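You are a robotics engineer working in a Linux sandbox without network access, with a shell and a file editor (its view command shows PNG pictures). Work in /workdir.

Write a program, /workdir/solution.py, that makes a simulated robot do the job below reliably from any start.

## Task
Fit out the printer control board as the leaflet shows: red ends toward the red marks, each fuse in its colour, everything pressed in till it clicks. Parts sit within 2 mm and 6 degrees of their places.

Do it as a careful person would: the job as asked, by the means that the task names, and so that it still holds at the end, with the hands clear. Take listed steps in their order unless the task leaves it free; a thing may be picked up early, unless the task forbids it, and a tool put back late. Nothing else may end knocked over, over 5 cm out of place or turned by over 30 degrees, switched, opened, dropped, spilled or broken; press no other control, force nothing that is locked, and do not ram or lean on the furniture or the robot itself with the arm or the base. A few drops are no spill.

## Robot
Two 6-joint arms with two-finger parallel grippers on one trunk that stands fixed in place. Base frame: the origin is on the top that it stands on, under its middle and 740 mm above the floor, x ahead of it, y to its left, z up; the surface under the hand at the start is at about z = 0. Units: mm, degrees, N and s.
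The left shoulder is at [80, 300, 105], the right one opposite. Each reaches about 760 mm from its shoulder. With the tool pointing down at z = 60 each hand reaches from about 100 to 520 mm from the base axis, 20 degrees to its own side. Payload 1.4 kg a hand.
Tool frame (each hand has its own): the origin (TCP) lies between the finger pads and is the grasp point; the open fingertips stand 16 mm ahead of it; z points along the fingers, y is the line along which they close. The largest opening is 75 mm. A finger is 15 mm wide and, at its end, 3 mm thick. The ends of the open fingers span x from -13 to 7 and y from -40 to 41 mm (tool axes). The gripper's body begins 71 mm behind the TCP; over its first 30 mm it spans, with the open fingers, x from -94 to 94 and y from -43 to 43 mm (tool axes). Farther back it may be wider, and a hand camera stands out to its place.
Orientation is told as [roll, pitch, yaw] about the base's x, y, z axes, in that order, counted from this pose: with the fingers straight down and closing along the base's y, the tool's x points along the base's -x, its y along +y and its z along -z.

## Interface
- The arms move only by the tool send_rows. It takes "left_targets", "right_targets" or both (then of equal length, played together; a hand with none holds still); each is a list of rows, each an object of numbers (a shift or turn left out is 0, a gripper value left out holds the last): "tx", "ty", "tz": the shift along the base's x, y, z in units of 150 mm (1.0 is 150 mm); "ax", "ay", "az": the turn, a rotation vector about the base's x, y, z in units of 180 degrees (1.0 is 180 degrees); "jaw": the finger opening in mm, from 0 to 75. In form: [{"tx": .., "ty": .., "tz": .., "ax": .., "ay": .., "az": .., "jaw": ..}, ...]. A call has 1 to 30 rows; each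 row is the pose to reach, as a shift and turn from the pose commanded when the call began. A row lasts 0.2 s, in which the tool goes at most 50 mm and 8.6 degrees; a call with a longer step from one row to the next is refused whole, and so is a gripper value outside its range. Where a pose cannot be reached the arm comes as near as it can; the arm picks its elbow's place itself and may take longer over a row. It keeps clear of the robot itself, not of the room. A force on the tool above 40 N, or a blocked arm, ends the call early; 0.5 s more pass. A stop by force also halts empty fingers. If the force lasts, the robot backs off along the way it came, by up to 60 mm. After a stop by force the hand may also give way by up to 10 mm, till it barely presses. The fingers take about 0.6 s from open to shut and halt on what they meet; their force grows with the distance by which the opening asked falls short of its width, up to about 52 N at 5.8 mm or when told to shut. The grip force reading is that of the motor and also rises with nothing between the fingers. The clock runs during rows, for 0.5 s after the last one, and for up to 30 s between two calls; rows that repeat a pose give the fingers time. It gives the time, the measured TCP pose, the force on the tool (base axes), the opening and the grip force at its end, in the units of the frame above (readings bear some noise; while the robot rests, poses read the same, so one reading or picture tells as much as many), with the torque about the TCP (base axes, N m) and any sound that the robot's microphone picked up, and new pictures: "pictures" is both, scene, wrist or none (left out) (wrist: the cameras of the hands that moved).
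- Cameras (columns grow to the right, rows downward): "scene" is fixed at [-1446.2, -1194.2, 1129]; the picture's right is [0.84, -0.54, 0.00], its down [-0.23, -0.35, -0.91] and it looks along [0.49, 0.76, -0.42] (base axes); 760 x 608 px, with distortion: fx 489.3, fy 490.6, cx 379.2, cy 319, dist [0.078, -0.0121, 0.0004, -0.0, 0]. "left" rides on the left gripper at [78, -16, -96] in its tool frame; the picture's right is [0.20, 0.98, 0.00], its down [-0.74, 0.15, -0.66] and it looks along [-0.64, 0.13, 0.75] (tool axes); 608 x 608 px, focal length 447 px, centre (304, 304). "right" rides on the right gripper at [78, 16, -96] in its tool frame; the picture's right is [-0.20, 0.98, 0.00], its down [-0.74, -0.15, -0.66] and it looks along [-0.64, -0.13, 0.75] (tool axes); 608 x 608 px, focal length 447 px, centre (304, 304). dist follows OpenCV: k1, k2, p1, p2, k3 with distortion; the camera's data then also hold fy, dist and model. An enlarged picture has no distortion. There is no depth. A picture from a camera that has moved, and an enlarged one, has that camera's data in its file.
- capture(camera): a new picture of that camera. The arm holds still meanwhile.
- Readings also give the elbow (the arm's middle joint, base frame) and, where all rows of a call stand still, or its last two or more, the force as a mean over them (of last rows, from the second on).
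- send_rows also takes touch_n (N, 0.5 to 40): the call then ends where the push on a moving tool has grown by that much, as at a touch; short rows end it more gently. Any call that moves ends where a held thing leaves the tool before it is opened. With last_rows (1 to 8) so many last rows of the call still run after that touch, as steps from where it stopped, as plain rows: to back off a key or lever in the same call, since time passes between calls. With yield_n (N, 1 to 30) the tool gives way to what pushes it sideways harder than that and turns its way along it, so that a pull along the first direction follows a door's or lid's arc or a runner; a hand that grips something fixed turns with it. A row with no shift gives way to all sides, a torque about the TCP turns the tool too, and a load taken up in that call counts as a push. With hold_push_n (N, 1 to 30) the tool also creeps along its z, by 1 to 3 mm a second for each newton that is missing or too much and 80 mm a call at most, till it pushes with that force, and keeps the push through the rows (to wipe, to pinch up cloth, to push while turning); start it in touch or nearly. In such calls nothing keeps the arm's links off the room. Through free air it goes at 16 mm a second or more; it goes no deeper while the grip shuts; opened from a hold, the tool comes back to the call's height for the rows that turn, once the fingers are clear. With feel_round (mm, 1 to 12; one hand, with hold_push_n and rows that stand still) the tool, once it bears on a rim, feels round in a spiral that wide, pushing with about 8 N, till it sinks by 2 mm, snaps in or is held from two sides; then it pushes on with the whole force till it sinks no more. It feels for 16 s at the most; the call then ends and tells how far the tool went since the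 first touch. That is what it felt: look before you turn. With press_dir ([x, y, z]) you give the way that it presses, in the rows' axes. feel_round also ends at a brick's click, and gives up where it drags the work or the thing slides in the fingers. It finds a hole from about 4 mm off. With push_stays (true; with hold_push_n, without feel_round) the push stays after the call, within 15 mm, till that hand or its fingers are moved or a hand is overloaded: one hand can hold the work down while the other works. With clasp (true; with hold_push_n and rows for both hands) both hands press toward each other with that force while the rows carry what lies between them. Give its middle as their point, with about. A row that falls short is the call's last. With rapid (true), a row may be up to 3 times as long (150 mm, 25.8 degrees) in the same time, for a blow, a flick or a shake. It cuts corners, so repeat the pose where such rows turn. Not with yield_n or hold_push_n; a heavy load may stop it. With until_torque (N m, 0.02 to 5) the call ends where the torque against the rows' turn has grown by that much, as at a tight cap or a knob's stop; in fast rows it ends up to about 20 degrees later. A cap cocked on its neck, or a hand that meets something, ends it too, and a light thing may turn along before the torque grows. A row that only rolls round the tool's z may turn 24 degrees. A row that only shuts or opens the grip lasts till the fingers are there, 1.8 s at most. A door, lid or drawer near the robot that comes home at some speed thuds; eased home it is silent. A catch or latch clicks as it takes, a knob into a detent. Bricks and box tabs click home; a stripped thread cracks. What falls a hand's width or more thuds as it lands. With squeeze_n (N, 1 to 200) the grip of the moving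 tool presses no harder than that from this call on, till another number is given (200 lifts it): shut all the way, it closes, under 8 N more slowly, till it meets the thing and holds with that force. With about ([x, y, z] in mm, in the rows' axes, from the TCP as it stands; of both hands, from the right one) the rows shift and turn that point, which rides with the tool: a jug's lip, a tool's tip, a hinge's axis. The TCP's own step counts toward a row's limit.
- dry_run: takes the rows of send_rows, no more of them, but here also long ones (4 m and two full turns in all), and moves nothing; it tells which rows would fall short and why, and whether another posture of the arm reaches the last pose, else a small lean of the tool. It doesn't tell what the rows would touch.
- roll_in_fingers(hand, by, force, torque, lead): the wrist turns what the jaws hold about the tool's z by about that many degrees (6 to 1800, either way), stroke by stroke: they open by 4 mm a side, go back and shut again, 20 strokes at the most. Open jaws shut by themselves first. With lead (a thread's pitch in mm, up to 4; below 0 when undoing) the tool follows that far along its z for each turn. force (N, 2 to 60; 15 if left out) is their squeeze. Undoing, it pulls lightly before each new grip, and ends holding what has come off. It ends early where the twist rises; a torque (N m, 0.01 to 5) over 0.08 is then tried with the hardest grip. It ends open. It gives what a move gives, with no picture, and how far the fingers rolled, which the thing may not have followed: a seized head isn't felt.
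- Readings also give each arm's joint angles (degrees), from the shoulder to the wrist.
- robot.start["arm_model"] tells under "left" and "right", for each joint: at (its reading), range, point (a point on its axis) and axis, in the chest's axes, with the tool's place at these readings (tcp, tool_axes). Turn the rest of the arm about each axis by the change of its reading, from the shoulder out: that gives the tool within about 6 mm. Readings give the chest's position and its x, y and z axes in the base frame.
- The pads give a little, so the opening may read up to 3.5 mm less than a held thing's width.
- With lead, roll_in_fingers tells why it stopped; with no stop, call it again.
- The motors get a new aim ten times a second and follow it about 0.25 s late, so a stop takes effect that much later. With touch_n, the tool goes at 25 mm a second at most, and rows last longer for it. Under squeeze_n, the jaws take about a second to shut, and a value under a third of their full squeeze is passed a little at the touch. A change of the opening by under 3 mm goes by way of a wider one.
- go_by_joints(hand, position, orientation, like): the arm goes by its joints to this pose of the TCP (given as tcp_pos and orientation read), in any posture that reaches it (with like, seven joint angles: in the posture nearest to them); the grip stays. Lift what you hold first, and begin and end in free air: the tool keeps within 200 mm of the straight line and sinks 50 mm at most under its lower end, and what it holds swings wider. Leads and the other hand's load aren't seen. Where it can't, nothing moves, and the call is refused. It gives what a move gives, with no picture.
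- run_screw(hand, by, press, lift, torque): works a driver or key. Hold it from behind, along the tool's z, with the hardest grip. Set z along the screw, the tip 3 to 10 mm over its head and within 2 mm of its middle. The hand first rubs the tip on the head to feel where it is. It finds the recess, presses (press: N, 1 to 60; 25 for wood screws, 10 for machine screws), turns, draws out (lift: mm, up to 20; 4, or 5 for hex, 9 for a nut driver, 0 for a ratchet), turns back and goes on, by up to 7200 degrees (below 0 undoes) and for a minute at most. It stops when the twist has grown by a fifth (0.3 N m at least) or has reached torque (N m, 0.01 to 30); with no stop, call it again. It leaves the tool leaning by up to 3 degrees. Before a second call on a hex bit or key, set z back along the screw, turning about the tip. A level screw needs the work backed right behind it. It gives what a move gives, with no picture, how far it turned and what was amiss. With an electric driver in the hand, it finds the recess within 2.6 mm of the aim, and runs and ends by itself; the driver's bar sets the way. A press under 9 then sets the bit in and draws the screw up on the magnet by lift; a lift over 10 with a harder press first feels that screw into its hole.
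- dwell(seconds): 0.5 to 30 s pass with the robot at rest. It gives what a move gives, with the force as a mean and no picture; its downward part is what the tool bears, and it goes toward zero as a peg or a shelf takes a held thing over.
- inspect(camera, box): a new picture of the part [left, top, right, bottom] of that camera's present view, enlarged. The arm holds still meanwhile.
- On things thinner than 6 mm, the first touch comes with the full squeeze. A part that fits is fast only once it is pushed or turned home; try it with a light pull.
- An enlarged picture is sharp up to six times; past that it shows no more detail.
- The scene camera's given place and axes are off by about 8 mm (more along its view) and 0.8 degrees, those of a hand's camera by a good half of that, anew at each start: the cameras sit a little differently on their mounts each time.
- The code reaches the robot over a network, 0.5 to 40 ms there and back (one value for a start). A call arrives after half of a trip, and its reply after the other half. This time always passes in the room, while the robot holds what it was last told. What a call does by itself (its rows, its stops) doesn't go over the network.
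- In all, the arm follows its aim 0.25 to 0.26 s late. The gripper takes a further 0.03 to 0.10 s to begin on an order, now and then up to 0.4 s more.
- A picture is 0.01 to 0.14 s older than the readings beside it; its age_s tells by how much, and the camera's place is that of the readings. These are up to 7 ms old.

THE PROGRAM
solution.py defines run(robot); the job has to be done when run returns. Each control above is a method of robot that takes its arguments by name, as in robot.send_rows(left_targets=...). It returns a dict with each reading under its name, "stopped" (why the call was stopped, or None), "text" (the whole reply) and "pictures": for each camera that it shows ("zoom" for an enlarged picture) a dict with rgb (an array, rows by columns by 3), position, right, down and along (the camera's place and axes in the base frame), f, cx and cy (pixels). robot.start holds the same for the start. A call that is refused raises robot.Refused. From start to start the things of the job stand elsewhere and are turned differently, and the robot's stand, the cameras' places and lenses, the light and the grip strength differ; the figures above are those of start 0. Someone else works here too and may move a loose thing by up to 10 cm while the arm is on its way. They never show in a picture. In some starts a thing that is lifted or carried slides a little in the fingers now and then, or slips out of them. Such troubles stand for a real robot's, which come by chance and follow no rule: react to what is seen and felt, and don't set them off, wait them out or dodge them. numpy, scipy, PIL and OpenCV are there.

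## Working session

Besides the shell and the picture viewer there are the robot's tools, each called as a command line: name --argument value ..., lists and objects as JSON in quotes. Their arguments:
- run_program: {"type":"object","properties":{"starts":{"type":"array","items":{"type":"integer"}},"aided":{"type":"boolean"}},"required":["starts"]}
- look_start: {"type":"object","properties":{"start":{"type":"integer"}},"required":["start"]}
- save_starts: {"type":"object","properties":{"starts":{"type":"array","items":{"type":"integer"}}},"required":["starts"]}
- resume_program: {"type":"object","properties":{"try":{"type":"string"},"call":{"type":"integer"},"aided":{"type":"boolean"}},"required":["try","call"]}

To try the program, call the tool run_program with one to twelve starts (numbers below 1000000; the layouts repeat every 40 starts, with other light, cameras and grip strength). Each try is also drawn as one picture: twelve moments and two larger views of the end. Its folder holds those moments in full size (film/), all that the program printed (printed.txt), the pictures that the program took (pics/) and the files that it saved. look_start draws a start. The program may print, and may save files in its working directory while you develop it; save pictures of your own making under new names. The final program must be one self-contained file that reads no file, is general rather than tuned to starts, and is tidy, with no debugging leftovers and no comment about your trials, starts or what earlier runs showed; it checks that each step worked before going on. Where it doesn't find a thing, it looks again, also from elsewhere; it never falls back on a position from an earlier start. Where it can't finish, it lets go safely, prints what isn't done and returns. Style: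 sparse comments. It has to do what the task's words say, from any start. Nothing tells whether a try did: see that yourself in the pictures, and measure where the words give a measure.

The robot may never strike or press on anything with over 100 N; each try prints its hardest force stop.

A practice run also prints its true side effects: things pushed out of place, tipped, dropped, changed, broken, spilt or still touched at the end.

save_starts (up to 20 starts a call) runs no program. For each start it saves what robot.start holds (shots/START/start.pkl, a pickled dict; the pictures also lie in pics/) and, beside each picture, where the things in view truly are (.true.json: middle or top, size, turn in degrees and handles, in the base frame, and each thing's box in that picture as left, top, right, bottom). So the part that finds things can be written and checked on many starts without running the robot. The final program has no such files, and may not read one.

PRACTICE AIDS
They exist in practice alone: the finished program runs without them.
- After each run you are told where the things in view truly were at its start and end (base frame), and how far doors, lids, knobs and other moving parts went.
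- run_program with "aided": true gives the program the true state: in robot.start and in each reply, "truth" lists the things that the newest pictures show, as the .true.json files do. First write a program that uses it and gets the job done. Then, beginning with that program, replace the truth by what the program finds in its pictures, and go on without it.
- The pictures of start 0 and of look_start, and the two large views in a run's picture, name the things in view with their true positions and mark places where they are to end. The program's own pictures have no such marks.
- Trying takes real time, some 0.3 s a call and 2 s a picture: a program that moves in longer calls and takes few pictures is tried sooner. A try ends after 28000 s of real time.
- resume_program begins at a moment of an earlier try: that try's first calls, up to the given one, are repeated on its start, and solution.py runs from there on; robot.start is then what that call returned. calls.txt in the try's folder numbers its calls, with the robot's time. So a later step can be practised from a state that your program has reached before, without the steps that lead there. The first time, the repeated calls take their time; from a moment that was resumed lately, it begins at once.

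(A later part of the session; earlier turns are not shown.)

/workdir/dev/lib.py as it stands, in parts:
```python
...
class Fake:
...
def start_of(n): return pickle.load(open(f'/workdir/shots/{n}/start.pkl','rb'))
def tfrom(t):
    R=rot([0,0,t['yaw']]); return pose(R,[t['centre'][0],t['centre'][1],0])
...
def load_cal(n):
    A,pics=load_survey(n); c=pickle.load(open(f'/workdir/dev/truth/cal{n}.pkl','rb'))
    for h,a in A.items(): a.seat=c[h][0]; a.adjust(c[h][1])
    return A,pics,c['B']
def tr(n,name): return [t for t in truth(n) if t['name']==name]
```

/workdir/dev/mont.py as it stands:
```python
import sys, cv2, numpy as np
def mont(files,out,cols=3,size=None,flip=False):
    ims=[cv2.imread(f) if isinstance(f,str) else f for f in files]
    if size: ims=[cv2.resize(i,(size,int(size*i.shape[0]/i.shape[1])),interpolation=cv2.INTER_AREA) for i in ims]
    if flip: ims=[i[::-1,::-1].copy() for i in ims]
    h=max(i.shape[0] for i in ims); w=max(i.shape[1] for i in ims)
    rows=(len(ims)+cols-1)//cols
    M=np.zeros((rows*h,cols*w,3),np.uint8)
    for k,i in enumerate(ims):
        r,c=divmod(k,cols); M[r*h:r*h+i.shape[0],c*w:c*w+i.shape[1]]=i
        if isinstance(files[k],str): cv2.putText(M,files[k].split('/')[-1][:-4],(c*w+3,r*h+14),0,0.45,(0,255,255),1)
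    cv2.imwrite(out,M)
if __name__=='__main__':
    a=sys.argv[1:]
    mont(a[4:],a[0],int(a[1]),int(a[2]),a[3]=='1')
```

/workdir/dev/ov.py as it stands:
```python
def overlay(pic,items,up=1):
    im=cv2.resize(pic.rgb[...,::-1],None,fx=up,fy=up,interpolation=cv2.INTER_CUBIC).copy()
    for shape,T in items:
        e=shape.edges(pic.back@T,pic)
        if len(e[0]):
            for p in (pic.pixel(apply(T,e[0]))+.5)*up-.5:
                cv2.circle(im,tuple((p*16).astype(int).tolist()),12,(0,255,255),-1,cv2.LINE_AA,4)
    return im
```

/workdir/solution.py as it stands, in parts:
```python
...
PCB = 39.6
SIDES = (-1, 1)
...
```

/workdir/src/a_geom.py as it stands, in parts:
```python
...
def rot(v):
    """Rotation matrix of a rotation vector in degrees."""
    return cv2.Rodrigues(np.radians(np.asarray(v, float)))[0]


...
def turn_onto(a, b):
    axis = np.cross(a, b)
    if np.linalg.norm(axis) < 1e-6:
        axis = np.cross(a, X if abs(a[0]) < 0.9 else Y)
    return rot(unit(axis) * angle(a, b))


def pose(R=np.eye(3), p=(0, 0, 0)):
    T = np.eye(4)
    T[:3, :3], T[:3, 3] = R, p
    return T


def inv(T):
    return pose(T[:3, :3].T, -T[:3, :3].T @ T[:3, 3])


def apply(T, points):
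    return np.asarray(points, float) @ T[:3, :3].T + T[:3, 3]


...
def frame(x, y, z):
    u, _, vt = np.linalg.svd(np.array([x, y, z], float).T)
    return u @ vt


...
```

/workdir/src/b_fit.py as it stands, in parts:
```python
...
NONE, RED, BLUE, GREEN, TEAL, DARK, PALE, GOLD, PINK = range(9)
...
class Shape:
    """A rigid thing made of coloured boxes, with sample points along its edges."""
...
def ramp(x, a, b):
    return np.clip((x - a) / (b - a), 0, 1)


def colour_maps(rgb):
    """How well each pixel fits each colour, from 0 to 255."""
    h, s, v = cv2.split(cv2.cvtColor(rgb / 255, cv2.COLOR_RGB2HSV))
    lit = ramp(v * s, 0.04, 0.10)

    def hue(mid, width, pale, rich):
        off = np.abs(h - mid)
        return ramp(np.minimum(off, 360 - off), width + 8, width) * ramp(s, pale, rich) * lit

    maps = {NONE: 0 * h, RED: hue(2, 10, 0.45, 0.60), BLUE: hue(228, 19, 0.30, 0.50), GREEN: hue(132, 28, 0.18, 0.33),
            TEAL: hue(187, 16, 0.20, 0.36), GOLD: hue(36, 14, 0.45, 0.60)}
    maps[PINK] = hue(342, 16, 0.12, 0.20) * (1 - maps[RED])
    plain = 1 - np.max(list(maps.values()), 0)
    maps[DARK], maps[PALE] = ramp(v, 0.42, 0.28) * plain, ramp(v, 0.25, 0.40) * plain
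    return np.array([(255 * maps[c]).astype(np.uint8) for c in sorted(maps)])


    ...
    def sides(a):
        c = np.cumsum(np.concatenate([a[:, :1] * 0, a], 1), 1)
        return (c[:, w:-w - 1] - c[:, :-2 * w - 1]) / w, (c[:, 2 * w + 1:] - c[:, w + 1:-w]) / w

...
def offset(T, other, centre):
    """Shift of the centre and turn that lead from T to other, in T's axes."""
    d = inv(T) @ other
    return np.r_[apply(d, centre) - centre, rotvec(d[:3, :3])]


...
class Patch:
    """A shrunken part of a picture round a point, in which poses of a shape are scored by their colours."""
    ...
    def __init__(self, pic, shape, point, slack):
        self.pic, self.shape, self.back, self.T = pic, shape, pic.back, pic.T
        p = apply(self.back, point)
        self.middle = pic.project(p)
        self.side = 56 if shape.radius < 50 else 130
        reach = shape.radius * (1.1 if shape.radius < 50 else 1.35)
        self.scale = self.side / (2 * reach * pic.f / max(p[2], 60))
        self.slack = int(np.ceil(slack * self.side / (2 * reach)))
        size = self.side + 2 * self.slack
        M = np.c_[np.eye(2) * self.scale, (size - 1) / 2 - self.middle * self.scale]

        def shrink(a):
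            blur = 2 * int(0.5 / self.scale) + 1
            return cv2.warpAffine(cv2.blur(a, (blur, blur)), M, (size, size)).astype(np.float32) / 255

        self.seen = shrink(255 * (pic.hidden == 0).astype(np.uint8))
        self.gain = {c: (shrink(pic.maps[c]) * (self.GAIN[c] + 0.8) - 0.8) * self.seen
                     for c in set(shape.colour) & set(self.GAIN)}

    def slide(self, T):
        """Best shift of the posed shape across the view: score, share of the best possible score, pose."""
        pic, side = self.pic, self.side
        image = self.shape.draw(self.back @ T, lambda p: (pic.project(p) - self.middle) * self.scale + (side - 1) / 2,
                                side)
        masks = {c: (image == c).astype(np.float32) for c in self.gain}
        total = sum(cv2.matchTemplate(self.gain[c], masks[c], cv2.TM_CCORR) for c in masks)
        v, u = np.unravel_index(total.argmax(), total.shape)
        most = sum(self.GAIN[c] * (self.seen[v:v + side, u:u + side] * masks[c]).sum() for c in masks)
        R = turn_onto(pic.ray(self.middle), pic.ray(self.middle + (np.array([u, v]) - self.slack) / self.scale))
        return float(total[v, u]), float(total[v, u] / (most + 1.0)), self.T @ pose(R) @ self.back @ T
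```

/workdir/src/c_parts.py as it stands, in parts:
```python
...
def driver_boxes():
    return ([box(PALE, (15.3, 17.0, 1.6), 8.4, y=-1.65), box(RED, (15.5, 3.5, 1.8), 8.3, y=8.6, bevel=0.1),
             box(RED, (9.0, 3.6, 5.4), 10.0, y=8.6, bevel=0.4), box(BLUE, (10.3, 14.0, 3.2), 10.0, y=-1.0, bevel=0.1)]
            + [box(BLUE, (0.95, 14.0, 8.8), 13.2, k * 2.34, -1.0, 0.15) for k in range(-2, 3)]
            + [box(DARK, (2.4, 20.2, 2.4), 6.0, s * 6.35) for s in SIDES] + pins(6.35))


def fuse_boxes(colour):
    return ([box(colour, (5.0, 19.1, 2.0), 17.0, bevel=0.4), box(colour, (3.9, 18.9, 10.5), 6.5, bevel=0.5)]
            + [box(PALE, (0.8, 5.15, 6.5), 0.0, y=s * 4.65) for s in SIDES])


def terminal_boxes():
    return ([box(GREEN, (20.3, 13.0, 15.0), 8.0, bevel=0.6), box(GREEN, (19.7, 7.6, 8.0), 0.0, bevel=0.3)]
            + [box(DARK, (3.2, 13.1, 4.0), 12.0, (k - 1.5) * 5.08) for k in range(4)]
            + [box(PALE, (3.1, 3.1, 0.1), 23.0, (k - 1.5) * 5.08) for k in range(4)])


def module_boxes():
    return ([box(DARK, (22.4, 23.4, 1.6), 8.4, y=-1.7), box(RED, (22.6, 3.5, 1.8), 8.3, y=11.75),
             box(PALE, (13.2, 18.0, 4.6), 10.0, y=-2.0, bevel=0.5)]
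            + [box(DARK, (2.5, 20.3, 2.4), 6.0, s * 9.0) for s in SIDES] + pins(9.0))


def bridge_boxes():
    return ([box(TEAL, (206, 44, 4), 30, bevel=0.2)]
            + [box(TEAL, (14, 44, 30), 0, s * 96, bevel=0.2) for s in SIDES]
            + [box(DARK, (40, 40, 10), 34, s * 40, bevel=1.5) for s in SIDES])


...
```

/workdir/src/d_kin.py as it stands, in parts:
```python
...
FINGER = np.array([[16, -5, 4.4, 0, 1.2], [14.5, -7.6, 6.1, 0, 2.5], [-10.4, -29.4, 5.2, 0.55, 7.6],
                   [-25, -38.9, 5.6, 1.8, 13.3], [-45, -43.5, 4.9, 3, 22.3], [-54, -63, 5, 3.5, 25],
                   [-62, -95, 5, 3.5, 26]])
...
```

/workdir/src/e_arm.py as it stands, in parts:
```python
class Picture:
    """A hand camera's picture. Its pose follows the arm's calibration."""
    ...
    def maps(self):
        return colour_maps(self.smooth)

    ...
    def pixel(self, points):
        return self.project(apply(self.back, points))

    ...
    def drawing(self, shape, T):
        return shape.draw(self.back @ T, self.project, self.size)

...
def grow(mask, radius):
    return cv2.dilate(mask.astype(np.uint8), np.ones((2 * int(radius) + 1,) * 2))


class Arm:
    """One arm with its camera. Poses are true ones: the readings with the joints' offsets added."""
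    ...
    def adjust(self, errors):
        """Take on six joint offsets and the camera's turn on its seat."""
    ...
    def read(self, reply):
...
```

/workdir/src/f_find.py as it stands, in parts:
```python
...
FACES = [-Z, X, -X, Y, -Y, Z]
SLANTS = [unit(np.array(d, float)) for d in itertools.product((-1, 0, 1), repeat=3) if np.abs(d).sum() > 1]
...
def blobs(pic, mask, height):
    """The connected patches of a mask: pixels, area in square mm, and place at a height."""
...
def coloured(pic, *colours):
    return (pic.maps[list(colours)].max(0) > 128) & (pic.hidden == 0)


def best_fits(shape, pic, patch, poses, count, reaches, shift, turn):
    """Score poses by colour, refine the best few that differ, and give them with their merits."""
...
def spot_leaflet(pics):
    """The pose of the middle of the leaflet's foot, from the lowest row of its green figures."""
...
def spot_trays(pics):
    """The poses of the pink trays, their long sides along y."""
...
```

```bash
cd /workdir && python - <<'E'
s=open('src/b_fit.py').read()
old=s[s.index("    maps = {NONE: 0 * h"):s.index("    plain = 1 -")]
s=s.replace(old,'''    maps = {NONE: 0 * h, RED: hue(2, 7, 0.35, 0.50), BLUE: hue(223, 14, 0.25, 0.42), GREEN: hue(136, 24, 0.16, 0.30),
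            TEAL: hue(188, 14, 0.18, 0.32), GOLD: hue(36, 14, 0.45, 0.60)}
    maps[PINK] = hue(343, 12, 0.10, 0.17) * (1 - maps[RED])
''')
s=s.replace("        self.slack = int(np.ceil(slack * self.side / (2 * reach)))","        self.pitch = 2 * reach / self.side\n        self.slack = int(np.ceil(slack / self.pitch))")
s=s.replace("return float(total[v, u]), float(total[v, u] / (most + 1.0)), self.T","return total[v, u] * self.pitch ** 2, total[v, u] / (most + 1.0), self.T")
s=s.replace('score, share of the best possible score, pose."""','score, its share of the most possible, pose."""')
open('src/b_fit.py','w').write(s)

s=open('src/f_find.py').read()
s+='''

def resting(shape, down, yaw, floor, point):
    """The pose in which a shape lies on a floor with one of its directions down, its middle over a point."""
    R = rot(yaw * Z) @ turn_onto(down, -Z)
    middle = R @ shape.centre
    return pose(R, [point[0] - middle[0], point[1] - middle[1], floor - (shape.corners @ R[2]).min()])


def recognise(kinds, pic, point, floor, slack):
    """Which of the kinds lies near a point, and how; or None."""
    results, uv = [], pic.pixel(point)
    for downs, step in ((FACES, 15), (SLANTS, 20)):
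        for kind in kinds:
            shape, poses = kind.shape, []
            for down in (d for d in downs if not kind.symmetric or d[0] + 0.1 * d[1] >= 0):
                height = apply(resting(shape, down, 0, floor, point), shape.centre)[2]
                poses += [resting(shape, down, yaw, floor, pic.point(uv, height)) for yaw in range(0, 360, step)]
            patch = Patch(pic, shape, point, slack)
            results += [(*r, kind) for r in best_fits(shape, pic, patch, poses, 4, kind.reaches, (9, 9, 2.5), 15)]
        _, share, sight, kind = max(results, key=lambda r: r[0])
        if sight.found > 0.7 and share > 0.55:
            break
    return (kind, sight) if sight.found > 0.45 and share > 0.35 else None


def loose_patches(pic, known):
    """Places of small coloured patches that known shapes don't account for, with the kinds' colours in them."""
    expected = np.zeros_like(pic.hidden)
    for shape, T in known:
        expected = np.maximum(expected, pic.drawing(shape, T))
    masks = {c: coloured(pic, c) & (grow(expected == c, 6) == 0) for c in (RED, BLUE)}
    masks[GREEN] = coloured(pic, GREEN) & (grow(expected > 0, 6) == 0)
    whole = cv2.morphologyEx(np.any(list(masks.values()), 0).astype(np.uint8), cv2.MORPH_CLOSE, np.ones((7, 7)))
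    for pixels, area, point in blobs(pic, whole, 12):
        if 25 < area < 900:
            yield point, {c for c, mask in masks.items() if (mask & pixels).sum() > 0.1 * pixels.sum()}
'''
open('src/f_find.py','w').write(s)
E
cat > src/g_grip.py <<'E'


# ---------------------------------------------------------------- clearances and grips
# A solid is six outward planes. Spheres are rows of x, y, z and radius.

def block(low, high):
    return np.c_[np.vstack([np.eye(3), -np.eye(3)]), np.r_[-np.array(high, float), low]]


def blocks(boxes, T=np.eye(4), spare=0.0):
    """The solids of posed boxes, with some mm to spare at their sides."""
    more = np.array([spare, spare, 0]) @ np.abs(T[:3, :3])
    return [block(b[:3] - b[3:6] - more, b[:3] + b[3:6] + more) @ inv(T) for b in np.array(boxes, float)]


def distances(points, solids):
    planes = np.array(solids, np.float32).transpose(1, 0, 2).reshape(-1, 4)
    d = planes[:, :3] @ points.reshape(-1, 3).T.astype(np.float32) + planes[:, 3:]
    return d.reshape(6, len(solids), -1).max(0)


def clearance(spheres, solids, enough=40.0):
    """For each set of spheres, its least distance from the solids."""
    solids, least = np.array(solids), []
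    for part in np.array_split(spheres, len(spheres) // 24 + 1):
        low, high = part[..., :3].min((0, 1), initial=1e4), part[..., :3].max((0, 1), initial=-1e4)
        nearest = solids[..., :3] @ (low + high) / 2 + solids[..., 3] - np.abs(solids[..., :3]) @ (high - low) / 2
        near = nearest.max(1) < enough + spheres[..., 3].max(initial=0)
        if len(part) and near.any():
            least += list((distances(part[..., :3], solids[near]).min(0).reshape(len(part), -1) - part[..., 3]).min(1))
        else:
            least += [enough] * len(part)
    return np.minimum(least, enough)


def hand_cover():
    """Spheres over the shut hand, each with the side to which it opens."""
    rows = []
    for z in (16, 14.5, 10, 5, -1, -8, -16, -25, -35, -45, -54, -62):
        x0, x1, inner, outer = (np.interp(-z, -FINGER[:, 0], FINGER[:, k]) for k in range(1, 5))
        places = [(x, outer) for x in np.linspace(x0, x1, int((x1 - x0) / (9 - 0.17 * z)) + 2)]
        rows += [[x, s * y, z, 0.05 * (16 - z), s] for s in SIDES for x, y in places + [(x0, inner), (x1, inner)]]
    rows += [[x, y, -88, 22, 0] for x in (-78, -44, -10) for y in (-36, -12, 12, 36)]
    rows += [[82, s * 14, -104, 28, 0] for s in SIDES] + [[40, 0, -118, 26, 0]]
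    return np.array(rows + [[-44, 0, z, 40, 0] for z in (-125, -165)])


COVER = hand_cover()


def hand_spheres(T, opening, load=np.zeros((0, 5))):
    """The spheres of the hand and its load, for tool poses with their openings."""
    cover = np.vstack([COVER, load])
    local = cover[:, :3] + (np.ones(len(T)) * opening)[:, None, None] / 2 * cover[:, 4:] * Y
    points = local @ T[:, :3, :3].transpose(0, 2, 1) + T[:, None, :3, 3]
    return np.concatenate([points, np.broadcast_to(cover[:, 3:4], points.shape[:2] + (1,))], 2)


def link_spheres(places):
    """The spheres of wrist and forearm, for rows of joint places."""
    points = np.array([[0, 0, 0, 1], [0, 0, 1, 0], [0, 0.25, 0.75, 0], [0, 0.5, 0.5, 0]]) @ places
    return np.concatenate([points, np.full(points.shape[:2] + (1,), 45.0)], 2)


def hand_solids(T, least, most):
    """The room that a hand takes while its opening lies between two values."""
    solids = [block((-97, -55, -102), (10, 55, -64)), block((30, -38, -130), (108, 38, -80)),
              block((-80, -36, -215), (30, 36, -100))]
    for s, (a, b) in itertools.product(SIDES, zip(FINGER, FINGER[1:])):
        planes = [[0, 0, 1, -a[0]], [0, 0, -1, b[0]]]
        for k, normal, sign, base in ((1, -X, -1, 0), (2, X, 1, 0), (3, -s * Y, -1, least / 2), (4, s * Y, 1, most / 2)):
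            slope = sign * (b[k] - a[k]) / (b[0] - a[0])
            planes.append(np.r_[normal - slope * Z, slope * a[0] - sign * (a[k] + base)] / np.hypot(1, slope))
        solids.append(np.array(planes))
    return [solid @ inv(T) for solid in solids]


def grips_at(tip, way, across):
    """Tool poses that close along an axis with the fingertips reaching a point, at various leans."""
    corners = np.array([[x, 0, z] for z, x0, x1, _, _ in FINGER[:2] for x in (x0, x1)])
    for lean, s in itertools.product((0, 12, -12, 24, -24, 36, -36, 46, -46), SIDES):
        R = rot(lean * across) @ frame(np.cross(s * across, way), s * across, way)
        depth = corners @ R.T @ way
        weight = np.exp(depth / 2.5)
        lead = R @ (weight @ corners / weight.sum())
        yield lean, pose(R, tip - lead - way * (depth.max() - lead @ way))


class Kind:
    """A kind of part: its shape, its seats on the board, and the grips that hold it.

    A site is: where the fingertips reach, the way they point, the axis and the width they close
    on, how much it is disliked, and whether it is so shallow that the tips go down to the table."""

    def __init__(self, name, boxes, colour, seats, lift, depth, symmetric, rests, sites):
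        self.name, self.colour, self.depth, self.symmetric, self.rests = name, colour, depth, symmetric, rests
        self.boxes = [b for b in boxes if b[6] != GOLD]
        self.large = max(b[3] for b in boxes) > 50
        self.shape = shape = Shape(boxes, 2.0 if self.large else 0.7)
        self.reaches = (9, 6, 4, 3, 2, 1.2) if self.large else (2.5, 2, 1.5, 1, 0.6)
        self.bounds = [(*shape.centre, *(shape.high - shape.low) / 2)]
        self.seats = [pose(p=(x, y, PCB + lift)) for x, y in seats]
        self.turns = [np.eye(4), pose(rot(180 * Z))][:1 + symmetric]
        rows = [(G, width, dislike + (lean / 30) ** 2 * (1.2 if shallow else 0.4), shallow)
                for tip, way, across, width, dislike, shallow in sites
                for lean, G in grips_at(np.array(tip, float), way, across)]
        grips, widths, costs, shallow = map(np.array, zip(*rows))
        ok = clearance(hand_spheres(grips, widths) * [1, 1, 1, 0], blocks(self.boxes)) > -0.3
        self.grips, self.widths, self.costs, self.shallow = grips[ok], widths[ok], costs[ok], shallow[ok]

    def passing(self, grip, width):
        """How awkward it is to pass the part from a grip to each grip of the other hand."""
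        cost = np.full(len(self.grips), np.inf)
        some = self.grips[:, :3, 2] @ grip[:3, 2] < 0.45
        grips, widths, giver = self.grips[some], self.widths[some], hand_solids(grip, width, width + 6)
        room = np.minimum(*(clearance(hand_spheres(grips, widths + more), giver) for more in (0, 9)))
        cost[some] = np.where(room > 1.0, 2 * ramp(room, 4, 1) + self.costs[some], np.inf)
        return cost

    @cached_property
    def passes(self):
        return np.array([self.passing(grip, width) for grip, width in zip(self.grips, self.widths)])


def both(*sites):
    """Sites together with their images under a half turn about z."""
    half = np.array([-1, -1, 1])
    return list(sites) + [(tip * half, way * half, *rest) for tip, way, *rest in sites]


def make_kinds():
    driver = [((0, -1, 11.5), -Z, X, 10.3, 0, False), ((0, -1, 15.5), -Z, X, 10.3, 0.7, False),
              ((0, -1, 16.4), -Z, Y, 14, 1.5, False), ((0, 0, 7.4), -Z, Y, 20.6, 2.5, False),
              ((0, 0, 13), Z, Y, 20.6, 1, False), ((0, 0, 11), Z, X, 15.5, 1, False)]
    driver += both(((-2, 0, 8), -X, Y, 20.6, 0.5, False), ((0, -2, 7), -Y, X, 15.5, 1, False),
                   ((-2, 0, 11), -X, Z, 22, 4, False), ((0, -2, 11), -Y, Z, 22, 4, False))
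    fuse = [((0, 0, 11.5), -Z, X, 5, 0, False), ((0, 0, 14.5), -Z, X, 5, 0.7, False),
            ((0, 0, 11.5), -Z, Y, 19.1, 1, False), ((0, 0, 12), Z, Y, 19.1, 1, False), ((0, 0, 12), Z, X, 5, 1, False)]
    fuse += both(((-1, 0, 7), -X, Y, 19.1, 0, True), ((-1, 0, 12), -X, Y, 19.1, 0.3, True),
                 ((0, 0, 6), -Y, X, 5, 1, False), ((0, 0, 12), -Y, X, 5, 1, False), ((-1, 0, 9.5), -X, Z, 19, 4, True))
    terminal = [((0, 0, z), -Z, axis, width, cost + (z > 15) / 2, False)
                for z in (13, 17) for axis, width, cost in ((Y, 13.1, 0), (X, 20.3, 0.3))]
    terminal += [((0, 0, 15), Z, Y, 13.1, 1, False), ((0, 0, 15), Z, X, 20.3, 1, False)]
    terminal += both(((0, -2, 9), -Y, X, 20.3, 0.5, False), ((-2, 0, 9), -X, Y, 13.1, 0.5, False),
                     ((0, -2, 11.5), -Y, Z, 23.1, 3, False), ((-2, 0, 11.5), -X, Z, 23.1, 3, False))
    module = [((0, -2, 10.8), -Z, X, 13.2, 0.5, False), ((0, -2, 10.8), -Z, Y, 18, 0.7, False),
              ((0, 0, 6.9), -Z, X, 22.6, 0.3, False), ((0, 0, 6.9), -Z, Y, 27, 0.5, False),
              ((0, 0, 12), Z, X, 22.6, 1, False), ((0, 0, 12), Z, Y, 27, 1, False)]
    module += both(((0, 0, 7), -X, Y, 27, 1, False), ((0, 0, 7), -Y, X, 22.6, 1, False),
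                   ((0, 0, 7.3), -X, Z, 14.6, 4, False), ((0, 0, 7.3), -Y, Z, 14.6, 4, False))
    bridge = [((0, 0, 20), -Z, Y, 44, 0, False)]
    bridge += both(((70, 0, 42), Z, Y, 44, 3, False), ((74, 0, 32), -Y, Z, 4, 3, False), ((-74, 0, 32), -Y, Z, 4, 3, False))
    return [Kind("stepper driver", driver_boxes(), BLUE, [(k * 33, 22) for k in range(-2, 3)], 2.5, 6, False,
                 [-Z, X, -X], driver),
            Kind("blue fuse", fuse_boxes(BLUE), BLUE, [(-46, -27)], 2, 6.5, True, [X, -X], fuse),
            Kind("red fuse", fuse_boxes(RED), RED, [(-78, -27)], 2, 6.5, True, [X, -X], fuse),
            Kind("terminal block", terminal_boxes(), GREEN, [(-8, -30), (31, -30)], 0.5, 8, True, [-Z, Y, -Y], terminal),
            Kind("wireless module", module_boxes(), RED, [(74, -26)], 2.5, 6, False, [-Z], module),
            Kind("fan bridge", bridge_boxes(), TEAL, [(0, 22)], 0, 12, True, [-Z], bridge)]
E
cd dev; cat > t_leaf.py <<'E'
from lib import *
for n in map(int,sys.argv[1:]):
    A,pics,B=load_cal(n); t=tr(n,'control board leaflet')[0]; Lt=tfrom(t)@pose(rot([0,0,90]),[0,-96,0])
    for a in A.values(): a.adjust(np.zeros(9))
    L=spot_leaflet(pics); T=spot_trays(pics)
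    print(n,offset(Lt,L,Z*0)[[0,1,5]].round().astype(int),len(T),end=' | ')
E
export OMP_NUM_THREADS=1; (python t_leaf.py $(seq 0 19) > /tmp/a.txt 2>&1 & python t_leaf.py $(seq 20 39) > /tmp/b.txt 2>&1; wait); cat /tmp/a.txt /tmp/b.txt | tr -s ' '; python -c "
from lib import *
t=time.time(); K=make_kinds(); print([len(k.grips) for k in K],len(COVER),time.time()-t); t=time.time(); print(np.isfinite(K[1].passes).mean(),time.time()-t)
ims=[]
for n in (34,38,25):
    A,pics,B=load_cal(n); ims+=[pics[k].rgb[...,::-1] for k in (3,13)]
mont(ims,'/tmp/m.png',3,500)"
```

```text
0 [-10 -3 1] 2 | 1 [-28 14 1] 2 | 2 [-19 13 1] 2 | 3 [ 7 2 -3] 2 | 4 [-2 10 -1] 2 | 5 [-23 -3 -2] 2 | 6 [-10 -12 0] 2 | 7 [-5 -5 0] 2 | 8 [ 3 -1 -3] 2 | 9 [ 8 22 -5] 2 | 10 [-3 -8 -1] 2 | 11 [-10 -4 1] 2 | 12 [2 4 0] 2 | 13 [11 8 -4] 2 | 14 [-10 7 1] 2 | 15 [16 0 0] 2 | 16 [-22 -1 0] 2 | 17 [ 7 -9 2] 2 | 18 [-10 0 12] 2 | 19 [-18 3 2] 2 | 20 [ -5 -16 1] 2 | 21 [9 3 1] 2 | 22 [ 5 -16 0] 2 | 23 [-4 2 0] 2 | 24 [-13 9 0] 2 | 25 [-2 -4 0] 2 | 26 [-15 -2 0] 2 | 27 [-5 3 -1] 2 | 28 [12 -9 -5] 2 | 29 [-7 7 3] 2 | 30 [-9 1 1] 2 | 31 [-18 3 4] 2 | 32 [-11 -4 1] 2 | 33 [-19 3 8] 2 | 34 [-16 -2 4] 2 | 35 [-5 24 2] 2 | 36 [-11 -3 4] 2 | 37 [-3 0 -4] 2 | 38 [-7 9 -1] 2 | 39 [-10 3 -1] 2 | [252, 270, 270, 252, 252, 70] 175 0.31204700469970703
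0.09805212620027434 6.187947034835815
```

View /tmp/m.png

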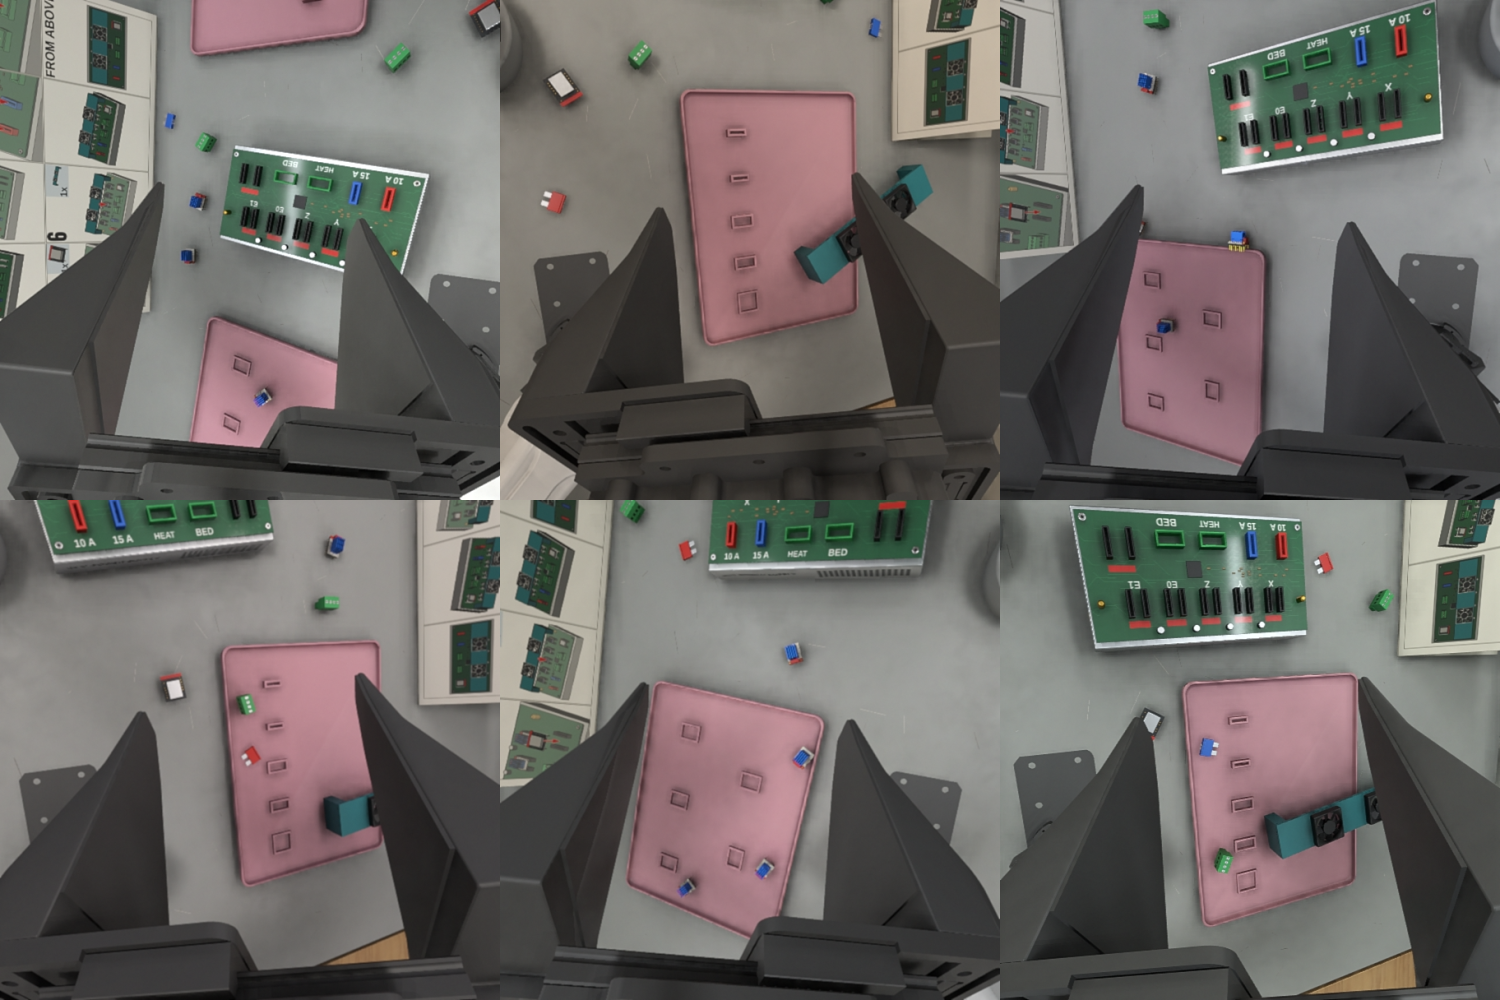

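```bash
cd /workdir/dev; python - <<'E'
from lib import *
ims=[]
for n,off in ((0,dict(left=[.37,-.96,1.06,-.8,.42,1.83,-.27,-.1,-.19],right=[-.98,.3,0,1.25,-.68,-.15,-.25,.06,-.14])),):
    L=pickle.load(open(f'../runs/014_start{n}/err.pkl','rb')); c=pickle.load(open(f'truth/cal{n}.pkl','rb'))
    for k in (1,7):
        _,h,r,p,_=L[k]; a=Arm(Fake(start_of(n)),h); a.seat=c[h][0]; a.adjust(np.array(off[h])); a.read(r); pic=Picture(p,a); im=pic.rgb[...,::-1].copy()
        th=np.linspace(0,6.3,40)
        for rad,z,col in ((55,0,(0,255,255)),(55,60,(0,0,255)),(30,150,(255,0,0))):
            cv2.polylines(im,[pic.pixel(np.c_[rad*np.cos(th),rad*np.sin(th),0*th+z]).astype(np.int32)],False,col)
        ims.append(cv2.resize(im[50:350,308:] if k==1 else im[50:350,:300],None,fx=1.5,fy=1.5))
for n in (1,5):
    d=start_of(n)['pictures']['scene']; pos=np.array(d['position']); v=np.array([0,0,250])-pos; z=v@d['along']; u=int(d['cx']+d['f']*(v@d['right'])/z); w=int(d['cy']+d['f']*(v@d['down'])/z)
    im=cv2.copyMakeBorder(d['rgb'][...,::-1],200,200,200,200,0)[w+90:w+310,u+90:u+310]; ims.append(cv2.resize(im,(450,450),interpolation=cv2.INTER_CUBIC))
mont(ims,'/tmp/m.png',4)
E
```

```text
(no output)
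```

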